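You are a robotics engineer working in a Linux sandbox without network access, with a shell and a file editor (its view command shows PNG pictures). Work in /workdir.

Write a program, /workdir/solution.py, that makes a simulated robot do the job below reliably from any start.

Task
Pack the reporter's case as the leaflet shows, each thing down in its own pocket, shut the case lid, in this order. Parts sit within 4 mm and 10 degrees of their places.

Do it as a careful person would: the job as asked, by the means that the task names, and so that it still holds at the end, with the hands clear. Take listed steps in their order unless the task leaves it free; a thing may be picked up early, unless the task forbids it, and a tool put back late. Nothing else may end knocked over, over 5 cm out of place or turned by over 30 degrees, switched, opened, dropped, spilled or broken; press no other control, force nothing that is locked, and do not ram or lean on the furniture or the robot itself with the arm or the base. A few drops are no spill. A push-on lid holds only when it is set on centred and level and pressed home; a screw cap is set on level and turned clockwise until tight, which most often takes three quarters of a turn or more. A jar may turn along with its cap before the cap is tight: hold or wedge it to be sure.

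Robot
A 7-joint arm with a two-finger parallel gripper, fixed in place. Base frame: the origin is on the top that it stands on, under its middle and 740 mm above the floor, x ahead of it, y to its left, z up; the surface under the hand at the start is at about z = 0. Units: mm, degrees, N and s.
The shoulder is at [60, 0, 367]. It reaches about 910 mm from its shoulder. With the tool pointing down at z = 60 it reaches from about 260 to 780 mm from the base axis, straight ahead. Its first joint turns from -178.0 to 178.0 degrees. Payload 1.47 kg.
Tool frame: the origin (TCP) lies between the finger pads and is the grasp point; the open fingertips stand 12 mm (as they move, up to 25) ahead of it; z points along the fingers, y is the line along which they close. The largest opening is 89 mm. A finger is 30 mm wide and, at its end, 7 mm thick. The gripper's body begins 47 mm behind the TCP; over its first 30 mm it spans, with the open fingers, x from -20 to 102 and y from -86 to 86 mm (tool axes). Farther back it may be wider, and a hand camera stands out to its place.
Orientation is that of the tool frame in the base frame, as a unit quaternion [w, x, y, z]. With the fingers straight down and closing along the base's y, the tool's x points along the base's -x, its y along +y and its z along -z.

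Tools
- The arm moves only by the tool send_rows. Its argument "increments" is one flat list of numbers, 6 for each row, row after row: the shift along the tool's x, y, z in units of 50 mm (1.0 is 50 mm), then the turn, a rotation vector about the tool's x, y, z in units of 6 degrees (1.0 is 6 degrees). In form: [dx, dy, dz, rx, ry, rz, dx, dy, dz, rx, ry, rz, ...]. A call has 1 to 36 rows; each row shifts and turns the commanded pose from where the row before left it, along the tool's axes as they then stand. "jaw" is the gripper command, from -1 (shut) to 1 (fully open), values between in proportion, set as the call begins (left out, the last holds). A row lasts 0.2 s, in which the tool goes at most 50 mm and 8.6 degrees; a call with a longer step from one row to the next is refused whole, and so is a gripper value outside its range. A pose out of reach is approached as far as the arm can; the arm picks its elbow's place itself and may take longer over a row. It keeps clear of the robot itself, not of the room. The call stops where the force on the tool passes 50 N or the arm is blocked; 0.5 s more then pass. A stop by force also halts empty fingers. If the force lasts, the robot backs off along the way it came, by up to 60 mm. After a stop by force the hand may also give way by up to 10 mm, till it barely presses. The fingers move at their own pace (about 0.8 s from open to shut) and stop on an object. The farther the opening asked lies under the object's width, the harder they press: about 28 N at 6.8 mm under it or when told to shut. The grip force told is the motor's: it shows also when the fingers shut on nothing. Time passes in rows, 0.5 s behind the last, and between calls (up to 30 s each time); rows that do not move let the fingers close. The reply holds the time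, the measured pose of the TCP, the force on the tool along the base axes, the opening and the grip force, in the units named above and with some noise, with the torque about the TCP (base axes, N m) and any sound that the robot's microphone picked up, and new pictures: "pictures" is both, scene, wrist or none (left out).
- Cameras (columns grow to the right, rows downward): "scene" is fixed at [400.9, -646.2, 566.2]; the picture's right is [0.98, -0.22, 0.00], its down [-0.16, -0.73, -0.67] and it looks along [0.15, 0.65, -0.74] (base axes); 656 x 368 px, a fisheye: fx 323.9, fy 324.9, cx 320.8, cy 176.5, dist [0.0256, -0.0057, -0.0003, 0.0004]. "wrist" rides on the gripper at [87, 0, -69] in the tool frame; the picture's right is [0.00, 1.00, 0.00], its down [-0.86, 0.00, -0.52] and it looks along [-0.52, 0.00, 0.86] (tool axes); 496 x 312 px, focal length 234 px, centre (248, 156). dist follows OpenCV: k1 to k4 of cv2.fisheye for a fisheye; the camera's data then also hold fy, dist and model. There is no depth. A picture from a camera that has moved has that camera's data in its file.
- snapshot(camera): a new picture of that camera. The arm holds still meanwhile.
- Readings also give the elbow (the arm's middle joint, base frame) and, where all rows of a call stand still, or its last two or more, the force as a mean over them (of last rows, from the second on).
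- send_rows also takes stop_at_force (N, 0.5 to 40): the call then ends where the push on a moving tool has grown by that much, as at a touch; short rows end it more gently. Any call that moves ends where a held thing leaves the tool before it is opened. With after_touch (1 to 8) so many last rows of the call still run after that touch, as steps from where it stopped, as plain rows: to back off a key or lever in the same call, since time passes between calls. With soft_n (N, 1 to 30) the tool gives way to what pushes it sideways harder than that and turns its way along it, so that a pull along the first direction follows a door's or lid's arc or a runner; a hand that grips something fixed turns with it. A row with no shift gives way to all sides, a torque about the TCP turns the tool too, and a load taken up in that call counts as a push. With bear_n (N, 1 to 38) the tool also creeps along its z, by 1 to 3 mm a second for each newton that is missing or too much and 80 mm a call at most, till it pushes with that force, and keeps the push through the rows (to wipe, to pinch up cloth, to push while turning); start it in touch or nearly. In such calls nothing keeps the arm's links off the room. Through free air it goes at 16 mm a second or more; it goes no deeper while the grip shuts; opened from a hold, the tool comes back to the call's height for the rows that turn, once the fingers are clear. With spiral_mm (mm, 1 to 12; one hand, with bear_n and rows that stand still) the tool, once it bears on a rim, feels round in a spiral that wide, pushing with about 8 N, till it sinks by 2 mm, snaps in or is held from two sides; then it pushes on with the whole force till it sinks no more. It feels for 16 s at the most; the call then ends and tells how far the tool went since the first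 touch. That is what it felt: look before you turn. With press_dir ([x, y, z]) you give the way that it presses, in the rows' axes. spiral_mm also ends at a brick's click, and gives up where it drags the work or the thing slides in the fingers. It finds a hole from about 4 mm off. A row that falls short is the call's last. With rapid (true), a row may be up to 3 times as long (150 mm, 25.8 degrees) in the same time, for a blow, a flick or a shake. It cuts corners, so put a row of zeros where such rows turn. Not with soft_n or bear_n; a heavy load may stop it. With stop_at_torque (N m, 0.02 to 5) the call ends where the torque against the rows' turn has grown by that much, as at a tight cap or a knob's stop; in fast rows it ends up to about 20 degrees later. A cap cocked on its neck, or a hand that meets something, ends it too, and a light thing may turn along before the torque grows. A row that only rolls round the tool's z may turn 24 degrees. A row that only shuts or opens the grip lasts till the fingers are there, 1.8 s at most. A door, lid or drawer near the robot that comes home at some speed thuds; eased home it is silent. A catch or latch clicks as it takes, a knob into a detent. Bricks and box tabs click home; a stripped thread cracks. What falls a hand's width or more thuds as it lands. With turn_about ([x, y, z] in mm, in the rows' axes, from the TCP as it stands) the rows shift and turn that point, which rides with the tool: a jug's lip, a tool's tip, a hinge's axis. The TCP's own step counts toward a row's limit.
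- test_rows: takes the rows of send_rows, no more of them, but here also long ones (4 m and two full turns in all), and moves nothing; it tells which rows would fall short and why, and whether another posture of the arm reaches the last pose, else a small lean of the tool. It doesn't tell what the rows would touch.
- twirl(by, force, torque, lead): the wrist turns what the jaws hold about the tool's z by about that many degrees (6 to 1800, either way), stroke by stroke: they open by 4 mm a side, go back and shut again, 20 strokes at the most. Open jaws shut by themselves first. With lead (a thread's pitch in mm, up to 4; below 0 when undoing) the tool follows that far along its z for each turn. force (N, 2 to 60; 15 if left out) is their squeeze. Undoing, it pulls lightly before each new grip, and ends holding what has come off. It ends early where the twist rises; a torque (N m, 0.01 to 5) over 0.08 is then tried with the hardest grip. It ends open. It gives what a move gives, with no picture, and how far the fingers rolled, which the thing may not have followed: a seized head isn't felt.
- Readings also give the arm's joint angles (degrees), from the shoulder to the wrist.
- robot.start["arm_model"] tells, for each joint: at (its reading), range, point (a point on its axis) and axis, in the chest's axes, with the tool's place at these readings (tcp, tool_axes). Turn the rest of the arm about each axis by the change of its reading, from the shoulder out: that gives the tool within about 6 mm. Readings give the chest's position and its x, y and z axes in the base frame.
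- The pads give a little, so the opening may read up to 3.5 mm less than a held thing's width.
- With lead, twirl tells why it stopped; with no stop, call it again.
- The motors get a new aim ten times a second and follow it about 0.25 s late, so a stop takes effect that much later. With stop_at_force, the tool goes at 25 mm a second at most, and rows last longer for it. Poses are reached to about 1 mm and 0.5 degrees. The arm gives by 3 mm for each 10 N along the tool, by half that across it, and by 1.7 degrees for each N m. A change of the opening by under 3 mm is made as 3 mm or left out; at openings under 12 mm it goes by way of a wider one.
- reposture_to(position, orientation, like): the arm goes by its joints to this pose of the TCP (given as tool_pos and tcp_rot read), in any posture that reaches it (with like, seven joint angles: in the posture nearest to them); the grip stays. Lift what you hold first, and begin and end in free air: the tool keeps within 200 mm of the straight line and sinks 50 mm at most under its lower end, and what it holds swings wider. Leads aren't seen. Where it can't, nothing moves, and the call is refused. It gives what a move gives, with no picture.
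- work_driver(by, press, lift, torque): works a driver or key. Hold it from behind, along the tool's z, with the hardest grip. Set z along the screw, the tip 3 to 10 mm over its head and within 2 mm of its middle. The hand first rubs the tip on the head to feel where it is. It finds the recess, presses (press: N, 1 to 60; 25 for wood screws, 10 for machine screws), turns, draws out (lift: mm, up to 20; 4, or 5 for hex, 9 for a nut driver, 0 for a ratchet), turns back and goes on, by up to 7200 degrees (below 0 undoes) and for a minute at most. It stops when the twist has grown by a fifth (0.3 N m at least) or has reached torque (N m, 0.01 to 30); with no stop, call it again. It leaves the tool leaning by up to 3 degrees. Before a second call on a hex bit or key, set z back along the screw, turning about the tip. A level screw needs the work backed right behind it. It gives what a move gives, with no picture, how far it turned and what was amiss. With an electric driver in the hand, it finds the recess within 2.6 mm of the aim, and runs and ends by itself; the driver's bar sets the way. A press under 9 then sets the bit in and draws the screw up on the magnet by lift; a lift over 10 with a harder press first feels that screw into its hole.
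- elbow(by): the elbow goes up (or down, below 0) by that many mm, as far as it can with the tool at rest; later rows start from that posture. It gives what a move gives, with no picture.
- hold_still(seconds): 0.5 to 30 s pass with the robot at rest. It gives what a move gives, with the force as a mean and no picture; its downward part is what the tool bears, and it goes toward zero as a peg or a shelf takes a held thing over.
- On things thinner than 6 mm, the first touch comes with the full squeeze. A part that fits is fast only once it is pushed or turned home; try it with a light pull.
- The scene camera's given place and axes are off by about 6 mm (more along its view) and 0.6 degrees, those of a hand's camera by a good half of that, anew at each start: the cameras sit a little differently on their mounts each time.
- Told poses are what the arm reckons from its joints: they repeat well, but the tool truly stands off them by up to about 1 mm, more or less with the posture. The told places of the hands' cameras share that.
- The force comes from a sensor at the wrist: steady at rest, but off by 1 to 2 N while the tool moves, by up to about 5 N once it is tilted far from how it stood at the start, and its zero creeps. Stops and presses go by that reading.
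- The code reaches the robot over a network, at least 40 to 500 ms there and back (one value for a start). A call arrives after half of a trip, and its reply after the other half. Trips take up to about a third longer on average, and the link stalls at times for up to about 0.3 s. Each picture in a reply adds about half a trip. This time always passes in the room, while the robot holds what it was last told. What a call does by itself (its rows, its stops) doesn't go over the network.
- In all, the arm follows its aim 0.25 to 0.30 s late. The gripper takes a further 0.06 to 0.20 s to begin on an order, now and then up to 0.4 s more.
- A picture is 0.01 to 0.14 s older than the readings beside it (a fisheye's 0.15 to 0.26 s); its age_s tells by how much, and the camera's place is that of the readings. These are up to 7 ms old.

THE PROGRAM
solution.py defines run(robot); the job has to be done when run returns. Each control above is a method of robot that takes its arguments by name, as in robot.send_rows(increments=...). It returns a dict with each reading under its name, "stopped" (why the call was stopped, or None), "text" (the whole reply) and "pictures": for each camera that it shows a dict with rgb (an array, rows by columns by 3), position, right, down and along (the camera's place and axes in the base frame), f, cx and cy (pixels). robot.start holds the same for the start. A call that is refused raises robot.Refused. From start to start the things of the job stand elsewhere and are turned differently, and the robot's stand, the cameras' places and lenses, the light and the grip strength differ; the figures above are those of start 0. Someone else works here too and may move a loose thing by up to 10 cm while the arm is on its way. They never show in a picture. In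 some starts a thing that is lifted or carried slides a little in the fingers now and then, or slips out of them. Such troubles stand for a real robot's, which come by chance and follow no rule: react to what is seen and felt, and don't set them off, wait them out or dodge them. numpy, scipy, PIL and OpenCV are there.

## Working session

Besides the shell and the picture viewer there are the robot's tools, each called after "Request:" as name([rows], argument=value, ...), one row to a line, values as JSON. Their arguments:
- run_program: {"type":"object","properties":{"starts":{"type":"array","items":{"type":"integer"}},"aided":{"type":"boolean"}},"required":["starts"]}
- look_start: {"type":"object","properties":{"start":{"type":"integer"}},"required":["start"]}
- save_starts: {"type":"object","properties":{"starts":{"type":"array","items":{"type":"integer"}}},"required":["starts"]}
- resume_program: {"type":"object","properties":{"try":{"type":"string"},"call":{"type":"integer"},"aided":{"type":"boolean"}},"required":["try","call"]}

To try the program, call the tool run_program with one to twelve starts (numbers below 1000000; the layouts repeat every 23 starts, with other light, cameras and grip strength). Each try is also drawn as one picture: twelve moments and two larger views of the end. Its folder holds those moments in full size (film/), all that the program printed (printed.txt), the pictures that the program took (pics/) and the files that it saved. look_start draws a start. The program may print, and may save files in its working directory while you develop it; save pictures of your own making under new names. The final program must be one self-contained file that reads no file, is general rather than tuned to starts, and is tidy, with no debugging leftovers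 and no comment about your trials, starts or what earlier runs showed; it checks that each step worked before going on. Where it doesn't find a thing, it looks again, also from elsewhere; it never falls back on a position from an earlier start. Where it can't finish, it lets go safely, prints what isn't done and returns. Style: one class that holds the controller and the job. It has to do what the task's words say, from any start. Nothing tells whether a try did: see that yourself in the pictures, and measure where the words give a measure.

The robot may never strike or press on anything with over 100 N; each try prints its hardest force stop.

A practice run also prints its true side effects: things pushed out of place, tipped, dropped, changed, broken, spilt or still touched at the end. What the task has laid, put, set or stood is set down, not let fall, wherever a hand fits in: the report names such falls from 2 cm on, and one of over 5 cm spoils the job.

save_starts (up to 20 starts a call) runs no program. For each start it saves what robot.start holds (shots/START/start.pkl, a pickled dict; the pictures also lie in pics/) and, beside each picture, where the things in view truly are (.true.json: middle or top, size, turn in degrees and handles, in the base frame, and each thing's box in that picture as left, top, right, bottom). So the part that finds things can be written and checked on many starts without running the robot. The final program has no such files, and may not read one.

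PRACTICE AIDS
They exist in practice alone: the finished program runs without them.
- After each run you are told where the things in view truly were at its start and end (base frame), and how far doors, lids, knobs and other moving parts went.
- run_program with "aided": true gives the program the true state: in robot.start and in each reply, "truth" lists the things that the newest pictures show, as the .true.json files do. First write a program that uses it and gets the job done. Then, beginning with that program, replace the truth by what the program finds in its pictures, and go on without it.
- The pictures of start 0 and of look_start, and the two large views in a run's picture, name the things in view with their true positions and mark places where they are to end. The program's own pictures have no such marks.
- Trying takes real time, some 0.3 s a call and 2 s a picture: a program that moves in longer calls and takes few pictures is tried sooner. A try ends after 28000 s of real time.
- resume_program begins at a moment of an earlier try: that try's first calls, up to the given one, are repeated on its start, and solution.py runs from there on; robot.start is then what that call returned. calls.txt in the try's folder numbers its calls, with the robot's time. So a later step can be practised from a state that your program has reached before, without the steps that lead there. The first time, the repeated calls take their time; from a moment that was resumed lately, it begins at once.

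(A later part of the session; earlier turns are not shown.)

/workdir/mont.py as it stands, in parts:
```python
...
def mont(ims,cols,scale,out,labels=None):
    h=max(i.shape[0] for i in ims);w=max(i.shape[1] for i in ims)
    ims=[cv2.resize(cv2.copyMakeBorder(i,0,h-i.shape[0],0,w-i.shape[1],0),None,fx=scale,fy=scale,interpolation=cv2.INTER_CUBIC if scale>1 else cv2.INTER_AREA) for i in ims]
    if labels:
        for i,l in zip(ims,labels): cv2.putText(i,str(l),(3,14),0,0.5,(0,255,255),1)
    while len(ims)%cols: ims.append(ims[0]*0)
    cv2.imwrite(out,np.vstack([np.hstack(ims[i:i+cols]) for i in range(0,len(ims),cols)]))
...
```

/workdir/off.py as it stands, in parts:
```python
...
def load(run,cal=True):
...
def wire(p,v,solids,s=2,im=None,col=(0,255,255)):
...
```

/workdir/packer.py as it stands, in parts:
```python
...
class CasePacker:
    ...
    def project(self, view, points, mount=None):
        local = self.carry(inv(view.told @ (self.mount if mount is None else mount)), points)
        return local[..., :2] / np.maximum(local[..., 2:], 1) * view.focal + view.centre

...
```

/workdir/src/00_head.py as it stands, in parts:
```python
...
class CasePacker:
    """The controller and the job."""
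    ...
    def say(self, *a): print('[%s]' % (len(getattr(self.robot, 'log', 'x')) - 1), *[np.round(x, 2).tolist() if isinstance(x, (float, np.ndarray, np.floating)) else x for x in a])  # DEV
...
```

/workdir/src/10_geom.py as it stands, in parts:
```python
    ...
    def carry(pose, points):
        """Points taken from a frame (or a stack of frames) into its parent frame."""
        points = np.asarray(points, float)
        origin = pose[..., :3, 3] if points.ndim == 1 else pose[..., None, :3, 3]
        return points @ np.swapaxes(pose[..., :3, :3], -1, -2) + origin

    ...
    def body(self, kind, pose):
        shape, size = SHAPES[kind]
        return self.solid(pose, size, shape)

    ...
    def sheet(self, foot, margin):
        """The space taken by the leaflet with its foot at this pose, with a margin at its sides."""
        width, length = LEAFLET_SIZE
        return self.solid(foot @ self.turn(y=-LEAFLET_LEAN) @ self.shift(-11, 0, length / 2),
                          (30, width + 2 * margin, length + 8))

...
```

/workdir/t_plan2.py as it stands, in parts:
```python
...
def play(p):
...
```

```bash
cd /workdir && cat src/50_case.py src/70_plan.py
```

```text
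    # ------------------------------------------------------------------ finding the case

    def rims(self):
        """Points on the rims of the empty pockets and their outward normals, in the case frame."""
        points, normals = [np.zeros((0, 3))], [np.zeros((0, 3))]
        for pocket in self.pockets:
            shape, size = SHAPES[pocket.kind]
            if pocket.thing:
                continue
            if shape == "round" and max(size) < 60:
                rim, outward = np.array(ring(size[0] / 2 + 1, 0, 20)), ring(1, 0, 20)
            else:
                sides, count = ((size[1], max(size), 0), 12) if max(size) > 60 else (size, 6)
                outward = np.repeat([(1, 0, 0), (-1, 0, 0), (0, 1, 0), (0, -1, 0)], count, axis=0)
                along = outward[:, (1, 0, 2)] * np.tile(np.linspace(-1, 1, count) * (1 - 1 / count), 4)[:, None]
                rim = (outward + along) * (np.divide(sides, 2) + 1)
            points.append(rim + (pocket.x, pocket.y, FOAM_TOP))
            normals.append(outward)
        return np.vstack(points), np.vstack(normals)

    @staticmethod
    def orange(image):
        red, green, blue = np.moveaxis(image, -1, 0)
        return (red > 1.25 * green) & (green > 1.2 * blue) & (red > 0.6)

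    def spot_case(self, view):
        """The case's rough pose: where the pattern of dark pockets in an orange rim matches best."""
        pitch = 3.0
        ahead = np.arange(-450, 450, pitch)
        ray = view.told[:3, 2]
        middle = self.eye(view) - 0.6 * ray * self.eye(view)[2] / ray[2]
        grid = np.stack(np.meshgrid(middle[0] + ahead, middle[1] + ahead, FOAM_TOP), -1)[:, :, 0]
        pixels = self.project(view, grid)
        seen = ((pixels > 0) & (pixels < view.image.shape[1::-1])).all(2)
        plan = self.sample(view.image, pixels)
        light = np.log(plan.mean(2))
        dark = np.clip(ndimage.grey_closing(light, 11) - light, 0, 0.5) * seen
        orange = (self.orange(plan) & seen).astype(np.float32)
        cells = (np.arange(129) - 64) * pitch
        points = np.stack(np.meshgrid(cells, cells, 0.0), -1)[:, :, 0]
        inside = self.distance(self.solid(self.shift(*CASE_MIDDLE[:2], 0), CASE_SIZE[:2] + (999,)), points)
        holes = sum(self.distance(self.body(p.kind, self.shift(p.x, p.y, 0)), points) < 1
                    for p in self.pockets if p.kind in ("cell", "adaptor") or "wallet" in p.kind)
        patch = ndimage.binary_dilation(holes, iterations=3)
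        holes = ((holes - holes[patch].mean()) * patch / holes.sum()).astype(np.float32)
        rim, foam = np.abs(inside + 2) < 3, inside < -10
        frame = (rim / rim.sum() - 2 * foam / foam.sum()).astype(np.float32)
        best = (-np.inf, None)
        for yaw in range(0, 360, 3):
            spin = cv2.getRotationMatrix2D((64, 64), -yaw, 1)
            match = sum(weight * cv2.filter2D(image, -1, cv2.warpAffine(pattern, spin, (129, 129)),
                                              borderType=cv2.BORDER_CONSTANT)
                        for weight, image, pattern in ((5, dark, holes), (1, orange, frame)))
            at = np.unravel_index(match.argmax(), match.shape)
            if match[at] > best[0]:
                best = match[at], self.shift(*grid[at][:2], 0) @ self.turn(z=yaw)
        return best[1]

    def corrected(self, case, mount, change):
        """The case's pose changed by (x, y, heading), and the camera's mount by any six further values."""
        if len(change) > 3:
            mount = mount @ self.shift(*change[3:6]) @ self.turn(*change[6:])
        return self.nudged(case, (*change[:2], 0, 0, 0, change[2])), mount

    def fit_case(self, case, views, reaches, solids=(), unknowns=3):
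        """Fits the case's pose, and with nine unknowns the camera's mount, to the rims in the views.

        Returns both, the share of the rim points in sight that lie on an edge, and their number.
        """
        points, normals = self.rims()
        mount, share, count = self.mount, 0.0, 0

        def misses(change):
            pose, turned = self.corrected(case, mount, change)
            return np.concatenate([(self.project(view, self.carry(pose, rim), turned) * across).sum(1) - edge
                                   for view, rim, across, edge in found])

        for reach in reaches:
            found, total = [], 0
            for view in views:
                seen = self.in_sight(view, self.carry(case, points), list(solids))
                if not seen.any():
                    continue
                pixels = self.project(view, self.carry(case, points[seen]), mount)
                along = self.project(view, self.carry(case, (points + 0.1 * np.cross(UP, normals))[seen]), mount)
                across = (along - pixels)[:, ::-1] * (-1, 1) / norm(along - pixels, axis=1, keepdims=True)
                offsets, strength = self.find_edges(view, pixels, across, reach, 1)
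                clear = strength > 0.025
                found.append((view, points[seen][clear], across[clear], ((pixels * across).sum(1) + offsets)[clear]))
                total += seen.sum()
            if total < 12:
                return case, mount, 0.0, 0
            change = self.descend(misses, unknowns, 0.2 * reach, 0.05)
            count = int((np.abs(misses(change)) < 0.8).sum())
            share = count / total
            case, mount = self.corrected(case, mount, change)
        return case, mount, share, count

    def calibrate(self, views):
        """Finds the camera's true mount and the case's pose, which only together explain all views."""
        points, sightings = self.rims()[0], []
        for view in views:
            case, mount, share, _ = self.fit_case(self.spot_case(view), [view], (7, 6, 5, 4, 3, 2), unknowns=9)
            if share > 0.6:
                seen = points[self.in_sight(view, self.carry(case, points), [])]
                sightings.append((view, seen, self.project(view, self.carry(case, seen), mount)))
        if len(sightings) < 3:
            return False

        def misses(change):
            case, mount = self.corrected(self.case, self.mount, change)
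            return np.concatenate([(self.project(view, self.carry(case, seen), mount) - pixels).ravel()
                                   for view, seen, pixels in sightings])

        for scale in (20, 2):
            self.case, self.mount = self.corrected(self.case, self.mount, self.descend(misses, 9, scale, 0.05))
        self.case, self.mount, share, _ = self.fit_case(self.case, views, (3, 2, 2), unknowns=9)
        self.board, self.case_views = self.case, views
        self.say('case', self.case[:2, 3], self.turn_between(np.eye(4), self.case)[2], 'mount', self.mount[:3, 3], self.turn_between(np.eye(4), self.mount), share, len(sightings))  # DEV
        return share > 0.6

    def find_case(self):
        """Finds the case, looking round from high up if need be, and calibrates the camera on it."""
        self.set_jaws(0)
        view = self.first_view
        for bearing in (0, 45, -45, 90, -90, 135, -135):
            case, _, share, count = self.fit_case(self.spot_case(view), [view], (4, 3, 2, 2))
            if share > 0.4 and count > 100:
                self.case = self.board = case
                views = [view]
                for x, y, z, yaw in ((35, 70, 150, 75), (40, 0, 230, 0), (35, -70, 150, -75)):
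                    if self.travel(case @ self.shift(x, y, z) @ self.turn(z=yaw) @ self.turn(x=180)):
                        views.append(self.look())
                if self.calibrate(views):
                    return True
                self.glide(self.shift(0, 0, 400 - self.aim[2, 3]) @ self.aim)
            pose = (self.shift(*self.shoulder[:2], 400) @ self.turn(z=bearing) @ self.shift(480, 0, 0)
                    @ self.turn(x=180) @ self.turn(y=20))
            self.swing(pose, self.postures(pose[None]).joints[0])
            view = self.look()
        return False

    def spot_leaflet(self, views):
        """Notes where the leaflet stands, if the views show its pictures dark on its paper."""
        def borders(gap):
            places = [(a, b) for a in (-1, 1) for b in (-0.6, 0, 0.6)]
            return np.vstack([self.carry(self.turn(y=-LEAFLET_LEAN) @ self.shift(0, across, up) @ self.turn(x=turn),
                                         [(0, a * (width / 2 + gap), b * (height / 2 + gap))
                                          for a, b in places + [place[::-1] for place in places]])
                              for across, up, width, height, turn in LEAFLET_PICTURES])

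        def rate(feet, gap):
            total, count = np.zeros(len(feet)), 60.0
            for view, light in zip(views, lights):
                inner, outer = (self.project(view, self.carry(feet, borders(side * gap))) for side in (-1, 1))
                seen = ((outer > 4) & (outer < np.array(light.shape[::-1]) - 5)).all(2)
                lighter = np.clip((self.sample(light, outer) - self.sample(light, inner)) / 0.4, -1, 1)
                total, count = total + (seen * lighter).sum(1), count + seen.sum(1)
            return total / np.sqrt(count)

        lights = [np.log(view.image.mean(2)) for view in views]
        foot = self.board @ self.shift(np.mean(LEAFLET_AREA[:2]), np.mean(LEAFLET_AREA[2:]), 0)
        whole = np.ptp(LEAFLET_AREA[:2]) / 2, np.ptp(LEAFLET_AREA[2:]) / 2, 25
        for (along, across, turn), gap in ((whole, 6), ((9, 9, 4), 2.5)):
            shifts = foot @ [self.shift(x, y, 0) for x in np.arange(-along, along, gap)
                             for y in np.arange(-across, across, gap)]
            feet = np.array([shifts @ self.turn(z=yaw) for yaw in np.arange(-turn, turn, gap / 3)])
            scores = np.array([rate(some, gap) for some in feet])
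            foot = feet[np.unravel_index(scores.argmax(), scores.shape)]
        self.say('leaflet', (inv(self.board) @ foot)[:2, 3], self.turn_between(self.board, foot)[2], scores.max())  # DEV
        self.dbg['leaflet'] = foot, scores.max()  # DEV
        if scores.max() > 3:
            self.leaflet = self.sheet(foot, 5)

    def find_leaflet(self):
        """Looks for the leaflet, so that the arm can work close to it. Its whole area is shunned if it isn't found."""
        views = []
        for height in (330, 380, 430):
            if not self.leaflet:
                views += self.survey(LEAFLET_AREA, 2, height, 60)
                self.spot_leaflet(views)

    # ------------------------------------------------------------------ planning grasps

    @lru_cache(maxsize=1)
    def holds(self, kind):
        """The ways to hold a part: the tool's poses in the part's frame, the widths, and costs for a weak hold.

        A long box can also be held askew, by its edges, which is good enough to fetch it from far away,
        and a short part by its ends, to fetch it from beside a wall.
        """
        shape, size = SHAPES[kind]
        tools, widths, costs = [], [], []
        yaws = [0] if size[0] == size[1] else [0, 180] if size[0] > 60 else [0, 90]
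        for roll, yaw in [(0, yaw) for yaw in yaws] + [(90, yaw) for yaw in yaws if yaw != 90 and size[2] < 60]:
            frame, flat = self.turn(x=roll) @ self.turn(z=yaw), shape == "box" or roll > 0
            length, width, height = np.abs(size @ frame[:3, :3]).round()
            x, z = np.meshgrid(np.arange(1 - length / 2, length / 2, 2.0) if flat else [0.0],
                               np.arange(1 - height / 2, height / 2 - 0.5))
            face = np.c_[x.ravel(), np.zeros(x.size), z.ravel()]
            if shape == "round":
                face = face[norm(face, axis=1) < 0.4 * length if flat
                            else np.interp(face[:, 2], *self.profile(kind).T) > width / 2 - 0.6]
            for pitch in np.arange(-180, 180, 7.5):
                turn = self.turn(y=pitch) @ self.turn(x=180)
                across, _, ahead = (face @ turn[:3, :3]).T
                for aside, depth in product(np.arange(-40, 41, 4), np.arange(-24, 16, 1.5)):
                    touch = self.ramp(np.abs(across - aside), 15, 10) * self.ramp(np.abs(depth - 15 - ahead), 15, 11)
                    extent = np.sqrt(2 * touch.sum()) if flat else touch.sum()
                    if extent > 6:
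                        lever = abs(touch @ face[:, np.argmax(size)]) / touch.sum() * (max(size) > 60)
                        costs.append(120 / extent + 0.15 * lever + 0.25 * abs(touch @ across / touch.sum() - aside))
                        tools.append(frame @ turn @ self.shift(aside, 0, depth - self.tip(width - 1.5)))
                        widths.append(width)
        tools, widths = np.array(tools), np.array(widths)
        costs = np.array(costs) + 20 * (widths == size[2]) * (size[0] < 60)
        found, plain = [(tools, widths, costs)], widths == size[1]
        for roll in (-28, -21, -14, -7, 7, 14, 21, 28) if size[0] > 60 else ():
            width = 2 * self.half_height(kind, self.turn(x=90 - abs(roll)))
            found.append((self.turn(x=roll) @ tools[plain], np.full(plain.sum(), width), costs[plain] + 15 + abs(roll)))
        return [np.concatenate(column) for column in zip(*found)]

    def twins(self, kind, pose):
        """The poses in which the part fills the same space and looks the same."""
        shape, size = SHAPES[kind]
        if shape == "round":
            towards = pose[2, :2] if abs(pose[2, 2]) < 0.99 else self.case[:3, 0] @ pose[:3, :2]
            pose = pose @ self.turn(z=np.degrees(np.arctan2(towards[1], towards[0])))
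        step = 10 if shape == "round" else 90 if size[0] == size[1] else 180 if size[0] < 60 else 360
        return np.array([pose @ self.turn(z=yaw) for yaw in range(0, 360, step)])

    def seat(self, pocket, kind=None):
        """The pose of a pocket's part, or another, in it: grille, dots and red button point along the case's y."""
        kind = kind or pocket.kind
        size = SHAPES[kind][1]
        turn = self.turn(x=-90) if size[2] > 100 else self.turn(z=90) if size[0] > 60 else np.eye(4)
        return self.case @ self.shift(pocket.x, pocket.y, pocket.floor + self.half_height(kind, turn)) @ turn

    @staticmethod
    def lean_cost(cosine, steepest):
        lean = np.degrees(np.arccos(np.clip(cosine, -1, 1))) / steepest
        return np.where(lean < 1, 20 * lean ** 2 + 5 * lean, np.inf)

    def access(self, thing, poses, holds, opening, floors, steepest):
        """For each hold, the least cost of having the hand on the part at one of these poses, and which."""
        tools = (poses[None] @ holds[:, None]).reshape(-1, 4, 4)
        costs = self.lean_cost(-tools[:, 2, 2], steepest)
        obstacles = self.obstacles(but=thing)
        balls = self.hand_balls(opening)
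        balls[balls[:, 3] > 7, 3] += 2

        def charge(cost_of):
            live = np.flatnonzero(np.isfinite(costs))
            if len(live):
                costs[live] += cost_of(tools[live])

        def tightness(room, least):
            return np.where(room > least, 25 / np.maximum(room, 0.1) - 25 / 8, np.inf)

        def reach(some):
            arm = self.postures(some)
            free = arm.usable & (self.arm_room(arm.forearms, obstacles) > 8)
            return np.where(free, 6 * self.ramp(arm.span, 610, 645) + 6 * self.ramp(arm.joints[:, 3], 150, 175)
                            + 6 * self.ramp(arm.joints[:, 5], 25, 0), np.inf)

        def way_in(some):
            ways = [some @ self.shift(0, 0, -back) for back in (0, 20, APPROACH)] + [self.shift(0, 0, 45) @ some]
            return tightness(np.min([self.hand_room(way, balls, obstacles, 8.0) for way in ways], axis=0), 0.7)

        failures = sum(((tools[:, :3, :3] * barred[:3, :3]).sum((1, 2)) > 2.7)
                       & (norm(tools[:, :3, 3] - barred[:3, 3], axis=1) < 25) for barred in self.barred)
        costs += np.where(failures > 1, np.inf, 30 * failures)
        charge(lambda some: np.where(self.hand_room(some, self.finger_balls(opening - 6), floors) > 1.2, 0, np.inf))
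        charge(lambda some: np.where(self.hand_room(some, balls, obstacles + floors, 1.0) > 0.7, 0, np.inf))
        charge(reach)
        charge(lambda some: 0.1 * reach(some @ self.shift(0, 0, -APPROACH)) + 0.1 * reach(self.shift(0, 0, 80) @ some))
        charge(way_in)
        costs = costs.reshape(len(holds), len(poses))
        return costs.min(1), costs.argmin(1)

    def plan(self, thing, targets, pocket=None):
        """The best hold for taking a thing to one of the target poses, or None."""
        floors, steepest = self.ground(), 46 if pocket else 62
        if not len(targets):
            return None
        if thing is self.held:
            hold = inv(thing.grip)
            (cost,), (where,) = self.access(thing, targets, hold[None], thing.width + RELEASE,
                                            floors + self.foam(pocket), steepest + 8)
            return Record(hold=hold, target=targets[where], pocket=pocket) if cost < np.inf else None
        holds, widths, costs = self.holds(thing.kind)
        sources = self.twins(thing.kind, thing.pose)
        bounds = costs.copy()
        for poses, limit in ((sources, 62), (targets, steepest)):
            bounds += self.lean_cost((-poses[:, 2, :3] @ holds[:, :3, 2].T).max(0), limit)
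        best = Record(cost=np.inf)
        for width in np.intersect1d(widths, SHAPES[thing.kind][1] if pocket else widths):
            order = [i for i in np.argsort(bounds) if widths[i] == width and bounds[i] < np.inf]
            size = 6000 // max(len(sources), len(targets))
            for batch in (np.array(order[first:first + size]) for first in range(0, len(order), size)):
                if bounds[batch[0]] > best.cost - 1:
                    break
                put, where = self.access(thing, targets, holds[batch], width + RELEASE,
                                         floors + self.foam(pocket), steepest)
                batch, where, put = (values[put < np.inf] for values in (batch, where, put))
                for margin, penalty in ((10, 0), (5, 5)) if len(batch) else ():
                    take, which = self.access(thing, sources, holds[batch], width + margin,
                                              floors + self.foam(thing.pocket), 62)
                    total = costs[batch] + put + take + penalty
                    i = total.argmin()
                    if total[i] < best.cost:
                        best = Record(cost=total[i], hold=holds[batch[i]], width=width, opening=width + margin,
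                                      source=sources[which[i]], target=targets[where[i]], pocket=pocket)
        return best if best.cost < np.inf else None

    def plan_to_pocket(self, thing, pocket):
        seat = self.seat(pocket)
        upright = thing.kind == "microphone" or thing.pose[2, 2] > 0.7 or thing is self.held
        return self.plan(thing, self.twins(thing.kind, seat), pocket) if upright else None

    def free_spots(self, thing, away):
        """A few places on the board for a thing, free and in easy reach, the best first."""
        x, y = np.meshgrid(np.arange(-20, 131, 15.0), [side * y for side in (-1, 1) for y in range(190, 371, 15)])
        spots = self.carry(self.board, np.c_[x.ravel(), y.ravel(), np.full(x.size, BOARD_TOP)])
        room = np.min([self.distance(solid, spots + 10 * UP) for solid in self.scenery(but=thing)], axis=0)
        way, reach = (norm((spots - point)[:, :2], axis=1) for point in (thing.pose[:3, 3], self.shoulder))
        merit = (np.minimum(room, 45 + max(SHAPES[thing.kind][1]) / 3) - 0.03 * way - 100 * (way < away)
                 - 0.3 * np.maximum(np.abs(reach - 510) - 130, 0))
        for _ in range(4):
            spot = spots[merit.argmax()]
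            merit[norm(spots - spot, axis=1) < 60] = -np.inf
            yield spot

    def poses_at(self, thing, spot, turn):
        """The poses, all round, in which a thing can rest at a spot on the board without touching another."""
        middle = self.shift(*spot + UP * self.half_height(thing.kind, turn))
        poses = np.array([middle @ self.turn(z=yaw) @ turn for yaw in range(0, 360, 15)])
        balls = self.part_balls(thing.kind, np.eye(4))
        feet = self.carry(inv(self.board) @ poses, 0.7 * balls[:, :3])[..., :2]
        on_board = (np.abs(feet) < np.divide(BOARD_SIZE, 2)).all((1, 2))
        return poses[on_board & (self.hand_room(poses, balls, self.scenery(but=thing)) > 14)]

    def plan_to_board(self, thing, away=0.0):
        """A plan to set a thing down on the free board: upright, or else lying so that it can then be stood up."""
        if thing is not self.held and not self.plan(thing, self.twins(thing.kind, thing.pose)):
            return None
        upright, *lying = [turn for turn, _ in self.rests(thing.kind)]
        for spot in self.free_spots(thing, away):
            plan = self.plan(thing, self.poses_at(thing, spot, upright))
            if plan:
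                return plan
        for spot, turn in product(self.free_spots(thing, max(away, 60)), lying):
            for pose in sorted(self.poses_at(thing, spot, turn), key=lambda pose: pose[:3, 2] @ spot)[:12:2]:
                plan = self.plan(thing, self.twins(thing.kind, pose))
                laid = Record(kind=thing.kind, pose=pose, pocket=None)
                if plan and self.plan(laid, self.poses_at(thing, spot, upright)):
                    return plan
        return None
```

```bash
cd /workdir && cat off.py t_plan2.py t_wall.py dev/exp6.py; ls -d runs/034*; sed -n 78,128p src/80_job.py
```

```text
"""offline helpers"""
import pickle,glob,os,time
os.system('cd /workdir; cat src/[0-8]*.py > packer.py')
from packer import *
from mont import mont
np.set_printoptions(suppress=True,linewidth=200)
def load(run,cal=True):
    log=pickle.load(open(run+'/log.pkl','rb'))
    p=CasePacker(Record(start=log[0][2]));views=[];truth={}
    for i,(n,kw,r) in enumerate(log):
        if 'tool_pos' in r: p.note(r)
        for t in r.get('truth') or []: truth[(t['name'],tuple(t['centre']))]=t
        if 'wrist' in (r.get('pictures') or {}):
            v=p.make_view(r['pictures']['wrist']);v.rgb=r['pictures']['wrist']['rgb'];v.i=i;v.truth=r.get('truth');views.append(v)
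    if cal:
        if os.path.exists(run+'/cal2.pkl'): p.case,p.mount=pickle.load(open(run+'/cal2.pkl','rb'));p.board=p.case
        else:
            p.case=p.fit_case(p.spot_case(views[0]),views[:1],(4,3,2,2))[0];p.calibrate(views[:4]);pickle.dump((p.case,p.mount),open(run+'/cal2.pkl','wb'))
    p.log=log
    return p,views,list(truth.values())
def wire(p,v,solids,s=2,im=None,col=(0,255,255)):
    if im is None: im=cv2.resize(v.rgb[:,:,::-1],None,fx=s,fy=s,interpolation=cv2.INTER_CUBIC)
    for so in solids:
        if so.round:
            a=np.linspace(0,2*np.pi,25);L=[np.c_[np.cos(a),np.sin(a),a*0+z] for z in (-1,1)]
        else:
            q=np.array([(-1,-1),(-1,1),(1,1),(1,-1),(-1,-1)]);L=[np.c_[q,np.full(5,z)] for z in (-1,1)]+[np.array([(*c,-1),(*c,1)]) for c in q[:4]]
        for l in L:
            P=p.carry(so.pose,l*so.half)
            if (p.carry(inv(v.told),P)[:,2]<20).any(): continue
            u=(p.project(v,P)+.5)*s-.5
            cv2.polylines(im,[np.round(u*16).astype(np.int32)],False,col,1,cv2.LINE_AA,4)
    return im
SURVEYS=sorted(glob.glob('/workdir/runs/00[67]_start*'),key=lambda r:int(r.split('start')[1]))
NAME={'field recorder':'recorder','interview microphone':'microphone','teal battery pack':'battery','green spare cell':'cell','barrel adaptor':'adaptor','red card wallet':'red wallet','blue card wallet':'blue wallet','white card wallet':'white wallet','gaffer tape roll':'tape','purple earphone pod':'pod','yellow wind muff':'muff','news cube':'cube'}
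def loadpics(run):
    """views of a final-build run from its pics/ (needs shots/START/start.pkl from save_starts)"""
    import json
    st=pickle.load(open('/workdir/shots/%s/start.pkl'%run.split('start')[1],'rb'));p=CasePacker(Record(start=st));p.dbg={};V=[]
    for f in sorted(glob.glob(run+'/pics/*_wrist.json'),key=lambda f:int(f.split('/')[-1].split('_')[0])):
        pic=json.load(open(f));pic['rgb']=cv2.imread(f[:-4]+'png')[:,:,::-1];i=int(f.split('/')[-1].split('_')[0])
        p.tool=p.camera_pose(pic)@inv(p.lens);p.opening=0 if i else 89;v=p.make_view(pic);v.rgb=pic['rgb'];v.i=i;V.append(v)
    say=p.say;p.say=lambda *a:0
    p.case=p.fit_case(p.spot_case(V[0]),V[:1],(4,3,2,2))[0];p.calibrate(V[:4])
    p.case,p.mount,_,_=p.fit_case(p.case,V[:16],(3,2,2),p.lid_solids(),unknowns=9);p.board=p.case;p.say=say
    return p,V
"""t_plan2.py RUN[:state idx].. : plays the fill logic offline from a saved state"""
from off import *
import sys
from multiprocessing import Pool
def desc(p,pl):
    a,b=pl.source@pl.hold,pl.target@pl.hold
    return '%.0f(t%.0f/%.0f%s)'%(pl.cost,p.angle(-a[:3,2],UP),p.angle(-b[:3,2],UP),' narrow' if pl.opening-pl.width<6 else '')
def state(arg):
    r,_,i=arg.partition(':');r='runs/'+r
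    p=CasePacker(Record(start=pickle.load(open(r+'/log.pkl','rb'))[0][2]))
    S=pickle.load(open(r+'/states.pkl','rb'));i=int(i) if i else min(S)
    p.case,p.board,p.mount,things,p.barred=S[i]
    for k,po,l,pk in things:
        t=Record(kind=k,pose=po,level=l,pocket=p.pockets[pk[0]] if pk else None,views=[]);p.things.append(t)
        if pk: t.pocket.thing=t
    return p
def play(p):
    s='';t0=time.time()
    for step in p.steps:
      for pk in step+step:
        for _ in range(6):
            if pk.thing: break
            t1=time.time();t,pl=p.next_move(pk);d=time.time()-t1
            if not pl: s+='NONE:'+pk.kind+' ';break
            if not pl.pocket or pl.cost>25 or d>8: s+=('' if pl.pocket else 'STAGE ' if pl.target[2,2]>.5 or t.kind=='microphone' else 'LAY ')+t.kind[:4]+desc(p,pl)+('[%.0fs] '%d if d>8 else ' ')
            t.pose=pl.target
            if pl.pocket: t.pocket,pk.thing=pk,t
    return s+'%.0fs'%(time.time()-t0)
def one(arg): return arg+' '+play(state(arg))
if __name__=='__main__':
    with Pool(2) as P:
        for s in P.imap(one,sys.argv[1:]): print(s,flush=True)
"""synthetic: parts at walls"""
from dr import *
import sys
from multiprocessing import Pool
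cv2.setNumThreads(1)
def one(a):
    n,k,rest,where=a
    p,d,far,near=case(n);t0=time.time();turn=p.rests(k)[rest][0]
    if k in('battery','recorder') or 'wallet' in k and rest==2: pass
    yaw={'side':0,'side2':0,'front':90,'rack':90,'lid':0}[where];T=p.turn(z=yaw)@turn
    h=np.abs(T[:3,:3])@SHAPES[k][1]/2
    x,y={'side':(20,-156-h[1]),'side2':(30,156+h[1]),'front':(101+h[0],-110),'rack':(-102+h[0],-280),'lid':(-60,156+h[1])}[where]
    ref=p.board@p.shift(x,y,10+h[2])@T
    p.things=[q for q in p.things if norm((q.pose-ref)[:3,3])>130 and q.kind!=k or q.pocket and q.kind!=k]
    th=Record(kind=k,pose=ref,level=False,views=[],pocket=None);p.things.append(th)
    pk=[q for q in p.pockets if q.kind==k][0];pk.thing=None;t,pl=p.next_move(pk)
    return '%s/%d %s %s %ds | '%(k[:5],rest,where,'NONE' if not pl else '%s c%d w%d l%d'%('P' if pl.pocket else 'B%d'%p.angle(pl.target[:3,2],UP),pl.cost,pl.width,p.angle((pl.source@pl.hold)[:3,2],-UP)),time.time()-t0)
if __name__=='__main__':
    A=[(int(sys.argv[1]),k,r,w) for k,r,W in [('cell',1,'side front rack lid'),('cell',0,'side'),('adaptor',1,'side2 lid'),('red wallet',1,'side2 lid'),('red wallet',0,'side2'),('red wallet',2,'side2'),('cube',0,'side2'),('cube',1,'side2'),('muff',1,'side2'),('pod',1,'side2'),('tape',1,'side2'),('tape',0,'side2'),('battery',0,'side front'),('battery',3,'side'),('recorder',0,'side'),('microphone',0,'side')] for w in W.split()]
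    with Pool(2) as P: print(''.join(P.map(one,A,1)))
def run(robot):
    import io, contextlib
    robot = Spy(robot); p = CasePacker(robot); p.dbg = {}; out = io.StringIO()
    with contextlib.redirect_stdout(out):
        p.find_case(); p.find_leaflet(); V = p.overview([(area, 6) for area in SIDES], 250); p.detect(V, ALONGSIDE)
    robot.save(); open('say.txt','w').write(out.getvalue()); pickle.dump((p.board, p.mount), open('cal2.pkl', 'wb'))
    pickle.dump((p.dbg['leaflet'][0], [(t.kind, t.pose, t.level) for t in p.things]), open('scene.pkl', 'wb'))
    print([l for l in out.getvalue().split('\n') if 'leaflet' in l or 'STOP' in l or 'leant' in l], len(V), len(p.things))
runs/034_start0
runs/034_start10
runs/034_start12
runs/034_start14
runs/034_start17
runs/034_start19
runs/034_start22
runs/034_start3
runs/034_start48
runs/034_start54
runs/034_start7
runs/034_start9
        self.say('REFIND', thing.kind)  # DEV
        self.things = [other for other in self.things if other is not thing]
        if thing.pocket:
            thing.pocket.thing = None
        self.search([thing.kind], [thing.pose])
        self.say(' found', [(self.carry(inv(self.board), t.pose[:3, 3]).round(1).tolist(), round(self.angle(t.pose[:3, 2], UP)), bool(t.pocket)) for t in self.things[-1:] if t.kind == thing.kind])  # DEV
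        return all(norm((other.pose - thing.pose)[:3, 3]) > 4 for other in self.things)

    def confirm(self, thing, view):
        """Refines a part's pose by a close view. Tells whether the view shows the part there."""
        solids = self.near(thing.pose[:3, 3], self.scenery(but=thing))
        pose, freedom = thing.pose, np.eye(6)[[0, 1, 5]]
        if not thing.level:
            pose, freedom = self.fit_part(thing.kind, pose, thing.views + [view], (3, 2, 2), solids), freedom[:2]
        ways = np.outer((0, -5, 5), np.cross(self.tool[:3, 1], UP))
        fits = [self.fit_part(thing.kind, self.shift(*way) @ pose, [view], (5, 3, 2), solids, freedom) for way in ways]
        scores = [self.match(thing.kind, fit, [view], solids, colour=0.5)[0] - 0.015 * norm((fit - pose)[:3, 3])
                  for fit in fits]
        best = fits[np.argmax(scores)]
        self.say(' seen', best[:3, 3] - thing.pose[:3, 3], self.turn_between(thing.pose, best)[2], 'score', np.array(scores))  # DEV
        self.rec('seen', thing.kind, best, view)  # DEV
        if max(scores) > 0.3:
            thing.pose = best
        return max(scores) > 0.3

    def gone(self, thing, views):
        """Whether the views show a loose part's place well, but not the part."""
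        views = [view for view in views if norm(thing.pose[:3, 3] - self.eye(view)) < 280 and not thing.pocket]
        score, shown = self.match(thing.kind, thing.pose, views, self.scenery(but=thing))
        return shown > 0.8 and score < np.interp(shown, (1, 2), (0.1, 0.2))

    # ------------------------------------------------------------------ taking and putting

    def holding(self):
        """Whether the fingers press and stand apart as the part in them should make them. Foam gets time to settle."""
        for _ in range(3):
            if self.held.kind in SOFT_GRIP and self.squeeze <= 1:
                self.pause()
        return self.squeeze > 1 and 0.6 * self.held.width < self.opening < self.held.width + 3

    def let_go(self, opening):
        """Opens the jaws and draws the hand back."""
        self.set_jaws(opening)
        self.held = None
        self.glide(self.aim @ self.shift(0, 0, -APPROACH), 10)

    def pull_free(self, unloaded):
        """Lifts the gripped part a little and, if it sticks, wiggles it out. Tells whether it came free."""
        if not self.touch(self.shift(0, 0, 12) @ self.aim, force=9, step=4) or not self.holding():
            return True
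        for _ in range(24):
```

```bash
cd /workdir && cat > t_plan3.py <<'EOF'
"""plays the fill logic offline from runs/034*/scene.pkl"""
from t_plan2 import *
def scene(r):
    p=CasePacker(Record(start=pickle.load(open(r+'/log.pkl','rb'))[0][2]))
    p.case,p.mount=pickle.load(open(r+'/cal2.pkl','rb'));p.board=p.case
    foot,T=pickle.load(open(r+'/scene.pkl','rb'));p.leaflet=p.sheet(foot,5);p.foot_=foot
    p.things=[Record(kind=k,pose=po,level=l,pocket=None,views=[]) for k,po,l in T]
    return p
def one3(r): return r[5:]+' '+play(scene(r))
if __name__=='__main__':
    with Pool(2) as P:
        for s in P.imap(one3,sys.argv[1:]): print(s,flush=True)
EOF
OMP_NUM_THREADS=1 timeout 570 python t_plan3.py runs/034_start*
```

```text
034_start0 micr29(t0/0) STAGE blue45(t30/60) STAGE red 34(t45/45) tape29(t15/15) 36s
034_start10 STAGE micr23(t0/0 narrow) micr31(t10/0) STAGE reco43(t14/14)[47s] tape27(t8/8) 73s
034_start12 micr27(t0/0) STAGE reco52(t24/24)[42s] tape27(t7/7) 68s
034_start14 micr28(t0/0) reco30(t16/15) tape27(t15/15) 30s
034_start17 micr32(t10/0) reco26(t13/15) cell26(t23/22) tape28(t8/15) 38s
034_start19 micr28(t0/0) STAGE reco41(t14/14)[48s] STAGE adap41(t30/60) tape28(t15/15) 75s
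034_start22 micr28(t0/0) reco27(t15/15) blue30(t23/22) tape27(t15/15) 28s
034_start3 micr29(t0/0) cell33(t23/23) LAY cell5(t0/0)[16s] STAGE cell50(t30/60) tape29(t15/15) 53s
034_start48 micr29(t10/0) reco52(t38/37) LAY cell8(t10/0)[36s] STAGE cell53(t30/60) tape27(t8/7) 70s
034_start54 STAGE batt39(t10/10)[32s] micr34(t30/0) NONE:cell NONE:cell tape27(t15/15) 58s
034_start7 micr29(t0/0) cell35(t22/22) STAGE adap42(t53/38) tape29(t15/15) 34s
034_start9 micr28(t0/0) LAY cell40(t12/8)[43s] STAGE cell50(t30/60) LAY blue15(t0/0)[30s] STAGE blue58(t38/52) tape26(t12/15) 105s
```

```bash
cd /workdir && cat > t_x.py <<'EOF'
from t_plan3 import *
r='runs/034_start54'
q=scene(r)
p,V,T=load(r)
p.things=q.things;p.leaflet=q.leaflet
print([(t.kind,p.carry(inv(p.board),t.pose[:3,3]).round().tolist()) for t in p.things if t.kind=='cell'])
print('leaflet',(inv(p.board)@q.foot_)[:3,3])
c=p.carry(p.board,(-140,-300,20))
ims=[]
for v in V:
    u=p.project(v,c[None])[0]
    if 40<u[0]<456 and 30<u[1]<280 and (p.carry(inv(v.told),c)[2]>0):
        ims.append(wire(p,v,[p.body(t.kind,t.pose) for t in p.things]+(p.leaflet if isinstance(p.leaflet,list) else [p.leaflet]),s=1.5))
print(len(ims))
mont(ims[-6:],2,1,'v/a.png')
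print(open(r+'/say.txt').read()[-1500:])
EOF
OMP_NUM_THREADS=1 python t_x.py
```

```text
[('cell', [-112.0, -183.0, 35.0]), ('cell', [-90.0, -357.0, 35.0]), ('cell', [-20.0, -287.0, 35.0])]
leaflet [-229.06226397 -248.85722121    0.        ]
9
[9] case [435.06, -285.05] -0.11 mount [2.6, 0.48, -0.69] [-0.33, -0.13, 0.16] 0.98 4
[13] leaflet [-228.65, -249.19] 14.33 6.13
[38]  packed []
[38]  case [-0.64, -0.13] -0.12 0.9 521
```

View /workdir/v/a.png

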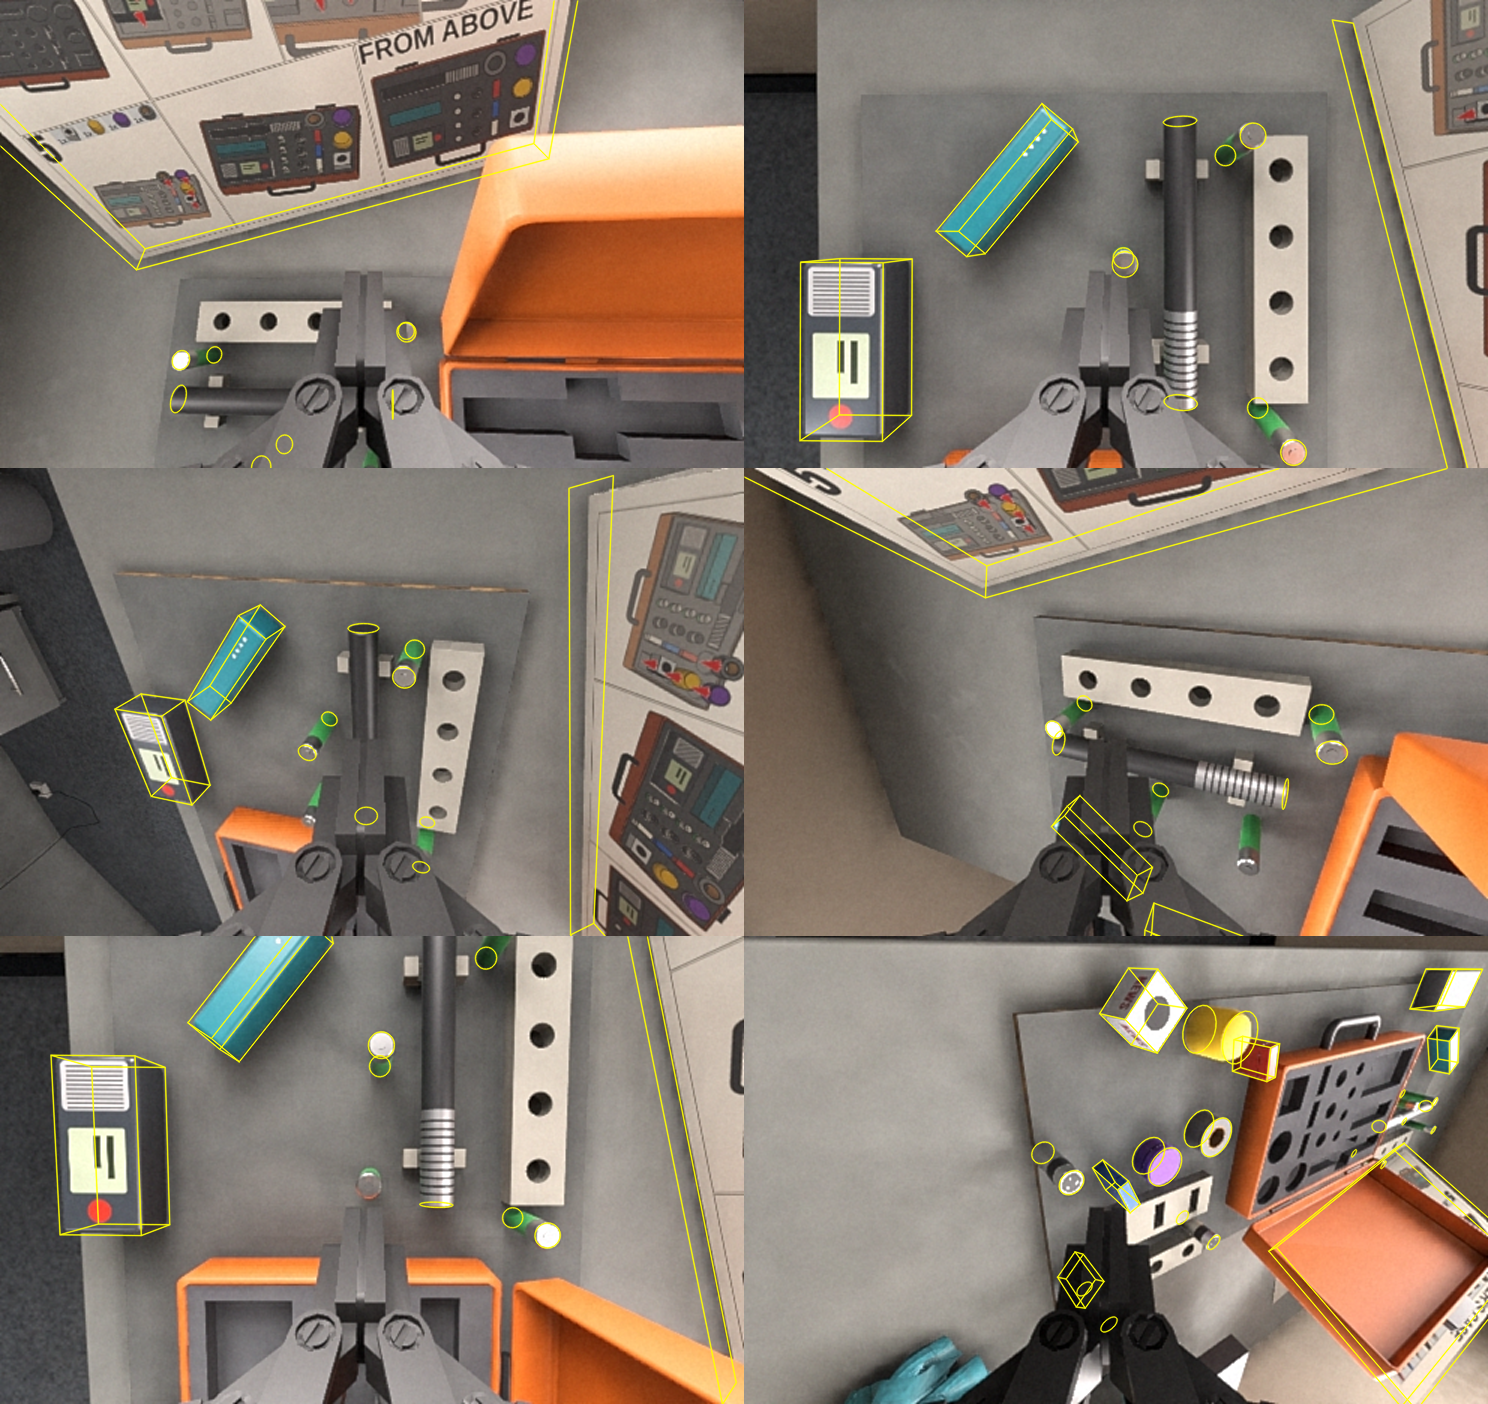

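```bash
cd /workdir && cat src/60_parts.py | sed -n 215,431p
```

```text
                  for f in found]
        return sum(scores) / max(shown, 1e-9), shown

    # ------------------------------------------------------------------ finding the parts

    def rests(self, kind):
        """The ways a part can rest on a level surface, as (turn, headings to try)."""
        shape, size = SHAPES[kind]
        if shape == "round":
            lying = (self.turn(y=90), range(0, 360, 3 if size[2] > 100 else 15))
            return [lying] if size[2] > 100 else [(np.eye(4), [0]), lying]
        if size[0] > 60:
            return ([(np.eye(4), range(0, 360, 6))] + [(self.turn(y=y), range(0, 360, 15)) for y in (90, -90)]
                    + [(self.turn(x=x), range(0, 360, 8)) for x in (90, -90)])
        if size[0] == size[1]:
            return [(np.eye(4), range(0, 360, 11)), (self.turn(x=90), range(0, 360, 12))]
        return [(turn, range(0, 180, 12)) for turn in (np.eye(4), self.turn(x=90), self.turn(y=90))]

    def half_height(self, kind, pose):
        shape, size = SHAPES[kind]
        lean = np.abs(pose[2, :3])
        return (lean @ size if shape == "box" else np.hypot(*lean[:2]) * size[0] + lean[2] * size[2]) / 2

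    def foot(self, kind, pose):
        return pose[2, 3] - self.half_height(kind, pose)

    def levelled(self, kind, pose):
        """The pose turned on the spot into the nearest way of resting level."""
        up = pose[2, :3]
        if SHAPES[kind][0] == "round" and abs(up[2]) < 0.7:
            level = up * (1, 1, 0) / norm(up[:2])
        else:
            level = np.eye(3)[np.abs(up).argmax()] * np.sign(up)
        axis = np.cross(level, up)
        return pose @ self.turn(*axis / (norm(axis) + 1e-12) * self.angle(level, up))

    def near(self, point, solids, within=150):
        return [solid for solid in solids if self.distance(solid, point) < within]

    def flips(self, kind):
        """The turns that leave a part's outline about as it is."""
        shape, size = SHAPES[kind]
        turns = [(0, 0, 0), (180, 0, 0)] + [(0, 180, 0), (0, 0, 180)] * (size[0] > 60)
        turns += [(90, 0, 0), (-90, 0, 0), (0, 90, 0), (0, -90, 0)] * (shape == "box" and size[0] == size[1])
        return np.array([self.turn(*turn) for turn in turns])

    def right_way_round(self, kind, pose, views):
        """Of the poses with the same outline, the one whose fine marks are seen wherever they should be."""
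        if kind == "cell" and abs(pose[2, 2]) < 0.7:
            return self.shiny_end_first(pose, views)
        if kind not in FINE_MARKS:
            return pose @ self.turn(x=180) if kind == "tape" and pose[2, 2] < 0 else pose
        poses = pose @ self.flips(kind)
        votes = 0.06 * poses[:, 2, 2]
        for view in views:
            if self.in_sight(view, pose[None, :3, 3], self.lid_solids())[0]:
                marks = list(self.contrasts(FINE_MARKS[kind] + CONTRASTS.get(kind, []), poses, view))
                votes += (sum((lighter.mean(1) - 0.11) * shown for lighter, shown in marks)
                          / (sum(shown for _, shown in marks) + 0.5) * self.clarity(view, pose[:3, 3]))
        self.dbg['votes'] = votes  # DEV
        return poses[votes.argmax()]

    def shiny_end_first(self, pose, views):
        """A lying cell's pose with its bare metal, which has hardly any outline, at the end that gleams."""
        poses = np.array([pose, pose @ self.shift(0, 0, 2 * SLEEVE_MIDDLE) @ self.turn(x=180)])
        votes = np.array([0.03, 0.0])
        for view in views:
            fronts = self.fronted("cell", poses, view)
            metal, eye = self.carry(fronts, BARE_METAL), self.eyes(fronts, view)[0]
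            if self.in_sight(view, metal.mean(1), self.fixtures()).all():
                light = np.log(view.image.mean(2))[self.pixel_index(view, metal)].reshape(2, 3, -1)
                votes += np.median(light, axis=1).std(1) * self.ramp(eye[0] / norm(eye), 0.6, 0.9)
        self.dbg['votes'] = votes  # DEV
        return poses[votes.argmax()]

    def measure(self, kind, pose, views, solids, reaches=(4, 3, 2, 2)):
        """The part's pose from a guess. Where it rests level on a known surface, that is used too."""
        solids = self.near(pose[:3, 3], solids)
        pose = self.fit_part(kind, pose, views, reaches, solids)
        score, shown = self.match(kind, pose, views, solids)
        fit = Record(kind=kind, pose=pose, score=score, shown=shown, level=False, views=views)
        level = self.levelled(kind, pose)
        foot = self.foot(kind, level)
        floors = [0, BOARD_TOP, RACK_TOP, FOAM_TOP, CRADLE_FLOOR if kind == "microphone" else BOARD_TOP]
        floors += [RACK_FLOOR] * len(self.near(np.append(pose[:2, 3], RACK_FLOOR), self.racks(), 0))
        floors += [pocket.floor for pocket in self.pockets if norm((self.seat(pocket) - pose)[:2, 3]) < 12]
        floor = min(floors, key=lambda height: abs(height - foot))
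        if norm(self.turn_between(pose, level)) < 10 and abs(foot - floor) < 4:
            level[2, 3] += floor - foot
            level = self.fit_part(kind, level, views, (2, 2), solids, np.eye(6)[[0, 1, 5]])
            level_score = self.match(kind, level, views, solids)[0]
            if level_score > 0.85 * score:
                fit.pose, fit.score, fit.level = level, max(score, level_score), True
        return fit

    def plausible(self, fit):
        """Whether a part could be there: resting on something, and not inside anything."""
        points = self.part_balls(fit.kind, fit.pose)[:, :3]
        inner = (points + fit.pose[:3, 3]) / 2
        others = [self.body(thing.kind, thing.pose) for thing in self.things]
        in_rack = fit.level and abs(points[:, 2].min() - RACK_FLOOR) < 0.5 and SHAPES[fit.kind][1][1] < 20
        firm = self.ground() + ([] if in_rack and fit.pose[2, 2] > 0.9 else self.racks())
        return (all(self.distance(solid, inner).min() > 0 for solid in others + firm)
                and self.foam_distance(inner).min() > 0
                and all(self.distance(solid, points).min() > -4 for solid in firm)
                and any(self.distance(solid, points).min() < 4 for solid in self.ground() + self.scenery()))

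    def spots(self, area, views):
        """Free places for a part within an area of the board frame, and how well each view shows them."""
        x, y = (values.ravel() for values in np.meshgrid(np.arange(*area[:2], 2.5), np.arange(*area[2:], 2.5)))
        beyond = np.maximum(np.abs(x) - BOARD_SIZE[0] / 2, np.abs(y) - BOARD_SIZE[1] / 2)
        flat = self.carry(self.board, np.c_[x, y, 0 * x])
        rack = np.min([self.distance(solid, flat + 20 * UP) for solid in self.racks()], axis=0) < 0
        case = self.distance(self.case_solid(), flat + 20 * UP) < 0
        cradle = (np.abs(x - CRADLE[0][0][0]) < 4) & (y < -CASE_SIZE[1] / 2)
        levels = ((beyond > -3, 0), ((beyond < 50) & ~rack & ~case, BOARD_TOP), (rack, RACK_FLOOR), (rack, RACK_TOP),
                  (cradle, CRADLE_FLOOR), (case, FOAM_TOP))
        spots = np.vstack([flat[where] + height * UP for where, height in levels])
        gaps = [self.distance(solid, spots + 25 * UP) for solid in self.fixtures()]
        gaps += [self.distance(self.body(thing.kind, thing.pose), spots + 8 * UP) for thing in self.things]
        seen = np.array([self.in_sight(view, spots + 30 * UP, self.fixtures() + self.foam())
                         * self.clarity(view, spots + 30 * UP) for view in views])
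        free = (np.min(gaps, axis=0) > 0) & (seen.sum(0) > 1)
        return spots[free], seen[:, free]

    def guesses(self, kind, spots, seen, views):
        """Poses worth a closer fit for a kind of part, the best first."""
        if not len(spots):
            return
        name, point = CUES[kind]
        cues = [self.tone(name, view) if name else self.edge_maps(view).mean(0, np.float32) for view in views]
        cues = [cv2.GaussianBlur(cue, (0, 0), min(SHAPES[kind][1]) / 4.5) for cue in cues]
        patches = np.unique(spots // (30, 30, 1), axis=0, return_inverse=True)[1].ravel()
        poses, sights = [], []
        for turn, headings in self.rests(kind):
            anchor = turn[2, :3] * self.half_height(kind, turn) if point is None else point
            anchors = spots + UP * (self.half_height(kind, turn) + turn[2, :3] @ anchor)
            cue = sum(np.sqrt(cue[self.pixel_index(view, anchors)]) * visible
                      for cue, view, visible in zip(cues, views, seen)) / (seen.sum(0) + 0.5)
            order = np.lexsort((-cue, patches))
            ranks = np.arange(len(order)) - np.searchsorted(patches[order], patches[order])
            leaders = order[ranks < max(30, 600 / len(headings))]
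            count = 300 + 200 * self.missing(kind) if name in HUES else 2500
            best = leaders[np.argsort(-cue[leaders])[:count * max(1, 16 // len(headings))]]
            turns = np.array([self.board @ self.turn(z=heading) @ turn for heading in headings])
            some = np.repeat(turns, len(best), axis=0)
            some[:, :3, 3] = np.tile(anchors[best], (len(turns), 1)) - some[:, :3, :3] @ anchor
            visible = np.tile(seen[:, best], len(turns))
            tipped, index = self.tipped_over_edge(kind, some)
            some, visible = np.concatenate([some, tipped]), np.concatenate([visible, visible[:, index]], axis=1)
            colour = np.zeros(len(some))
            for view, clarity, batch in self.sightings(views, visible):
                colour[batch] += self.colour_match(kind, some[batch], view) * clarity[batch]
            best = np.argsort(-colour / (visible.sum(0) + 0.5))[:15000 if kind == "white wallet" else 4000]
            poses.append(some[best])
            sights.append(visible[:, best])
        poses, sights = np.concatenate(poses), np.concatenate(sights, axis=1)
        scores = self.rough_match(kind, poses, views, sights)
        while scores.max() > 0.05:
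            best = scores.argmax()
            pose = poses[best]
            steps = product(range(-8, 9, 2), range(-8, 9, 2), [0], [0], [0], (-3, 0, 3))
            around = np.array([self.nudged(pose, step) for step in steps])
            yield around[self.rough_match(kind, around, views, sights[:, [best] * len(around)]).argmax()]
            alike = poses[:, :3, 2] @ pose[:3, 2] > 0.9
            scores[norm((poses - pose)[:, :3, 3] * (1, 1, 2), axis=1) < 12 * alike] = 0

    def tipped_over_edge(self, kind, poses):
        """The upright poses near the board's edge, tilted as if they hung over it, and their indices."""
        size = SHAPES[kind][1]
        places = self.carry(inv(self.board), poses[:, :3, 3])
        tipped, indices = [poses[:0]], [np.zeros(0, int)]
        for axis, side, slope in product((0, 1), (-1, 1), (13, 26)):
            beyond = side * places[:, axis] - BOARD_SIZE[axis] / 2
            index = np.flatnonzero((beyond > -3) & (beyond < 25) & (poses[:, 2, 2] > 0.9) & (size[1] > 20))
            some = self.turn(*np.cross(UP, side * self.board[:3, axis]) * slope) @ poses[index]
            some[:, :3, 3] = poses[index, :3, 3]
            some[:, 2, 3] = size[2] / 2 + 7
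            tipped.append(some)
            indices.append(index)
        return np.concatenate(tipped), np.concatenate(indices)

    def missing(self, kind):
        return (sum(pocket.kind == kind for pocket in self.pockets)
                - sum(thing.kind == kind for thing in self.things))

    @staticmethod
    def merit(fit):
        return fit.score * fit.shown / (fit.shown + 0.5) + 0.01 * fit.pose[2, 2]

    @staticmethod
    def unburden(views):
        for view in views:
            view.edges, view.tones = {}, {}

    def adopt(self, fits, margin=0.0):
        """Takes the fits that match clearly enough for the missing parts, the best first."""
        for fit in sorted(fits, key=self.merit, reverse=True):
            if self.missing(fit.kind) and self.plausible(fit):
                score, shown = self.match(fit.kind, fit.pose, fit.views, self.near(fit.pose[:3, 3], self.scenery()))
                fit.score = score  # DEV
                if score > CLEAR_MATCH[fit.kind] + margin and shown > 1:
                    self.things.append(Record(kind=fit.kind, pose=self.right_way_round(fit.kind, fit.pose, fit.views),
                                              level=fit.level, views=list(fit.views), pocket=None))
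                    self.register(self.things[-1])
                    fit.used = self.things[-1]  # DEV

    def detect(self, views, area):
        """Adds the missing parts that the views show standing or lying within the area."""
        (spots, seen), fits = self.spots(area, views), []
        for kind in filter(self.missing, SHAPES):
            guesses = islice(self.guesses(kind, spots, seen, views), 3 + 5 * self.missing(kind))
            fits += [self.measure(kind, guess, views, self.scenery()) for guess in guesses]
        self.dbg.setdefault('fits', []).extend(fits)  # DEV
        self.adopt(fits)
        self.unburden(views)
```

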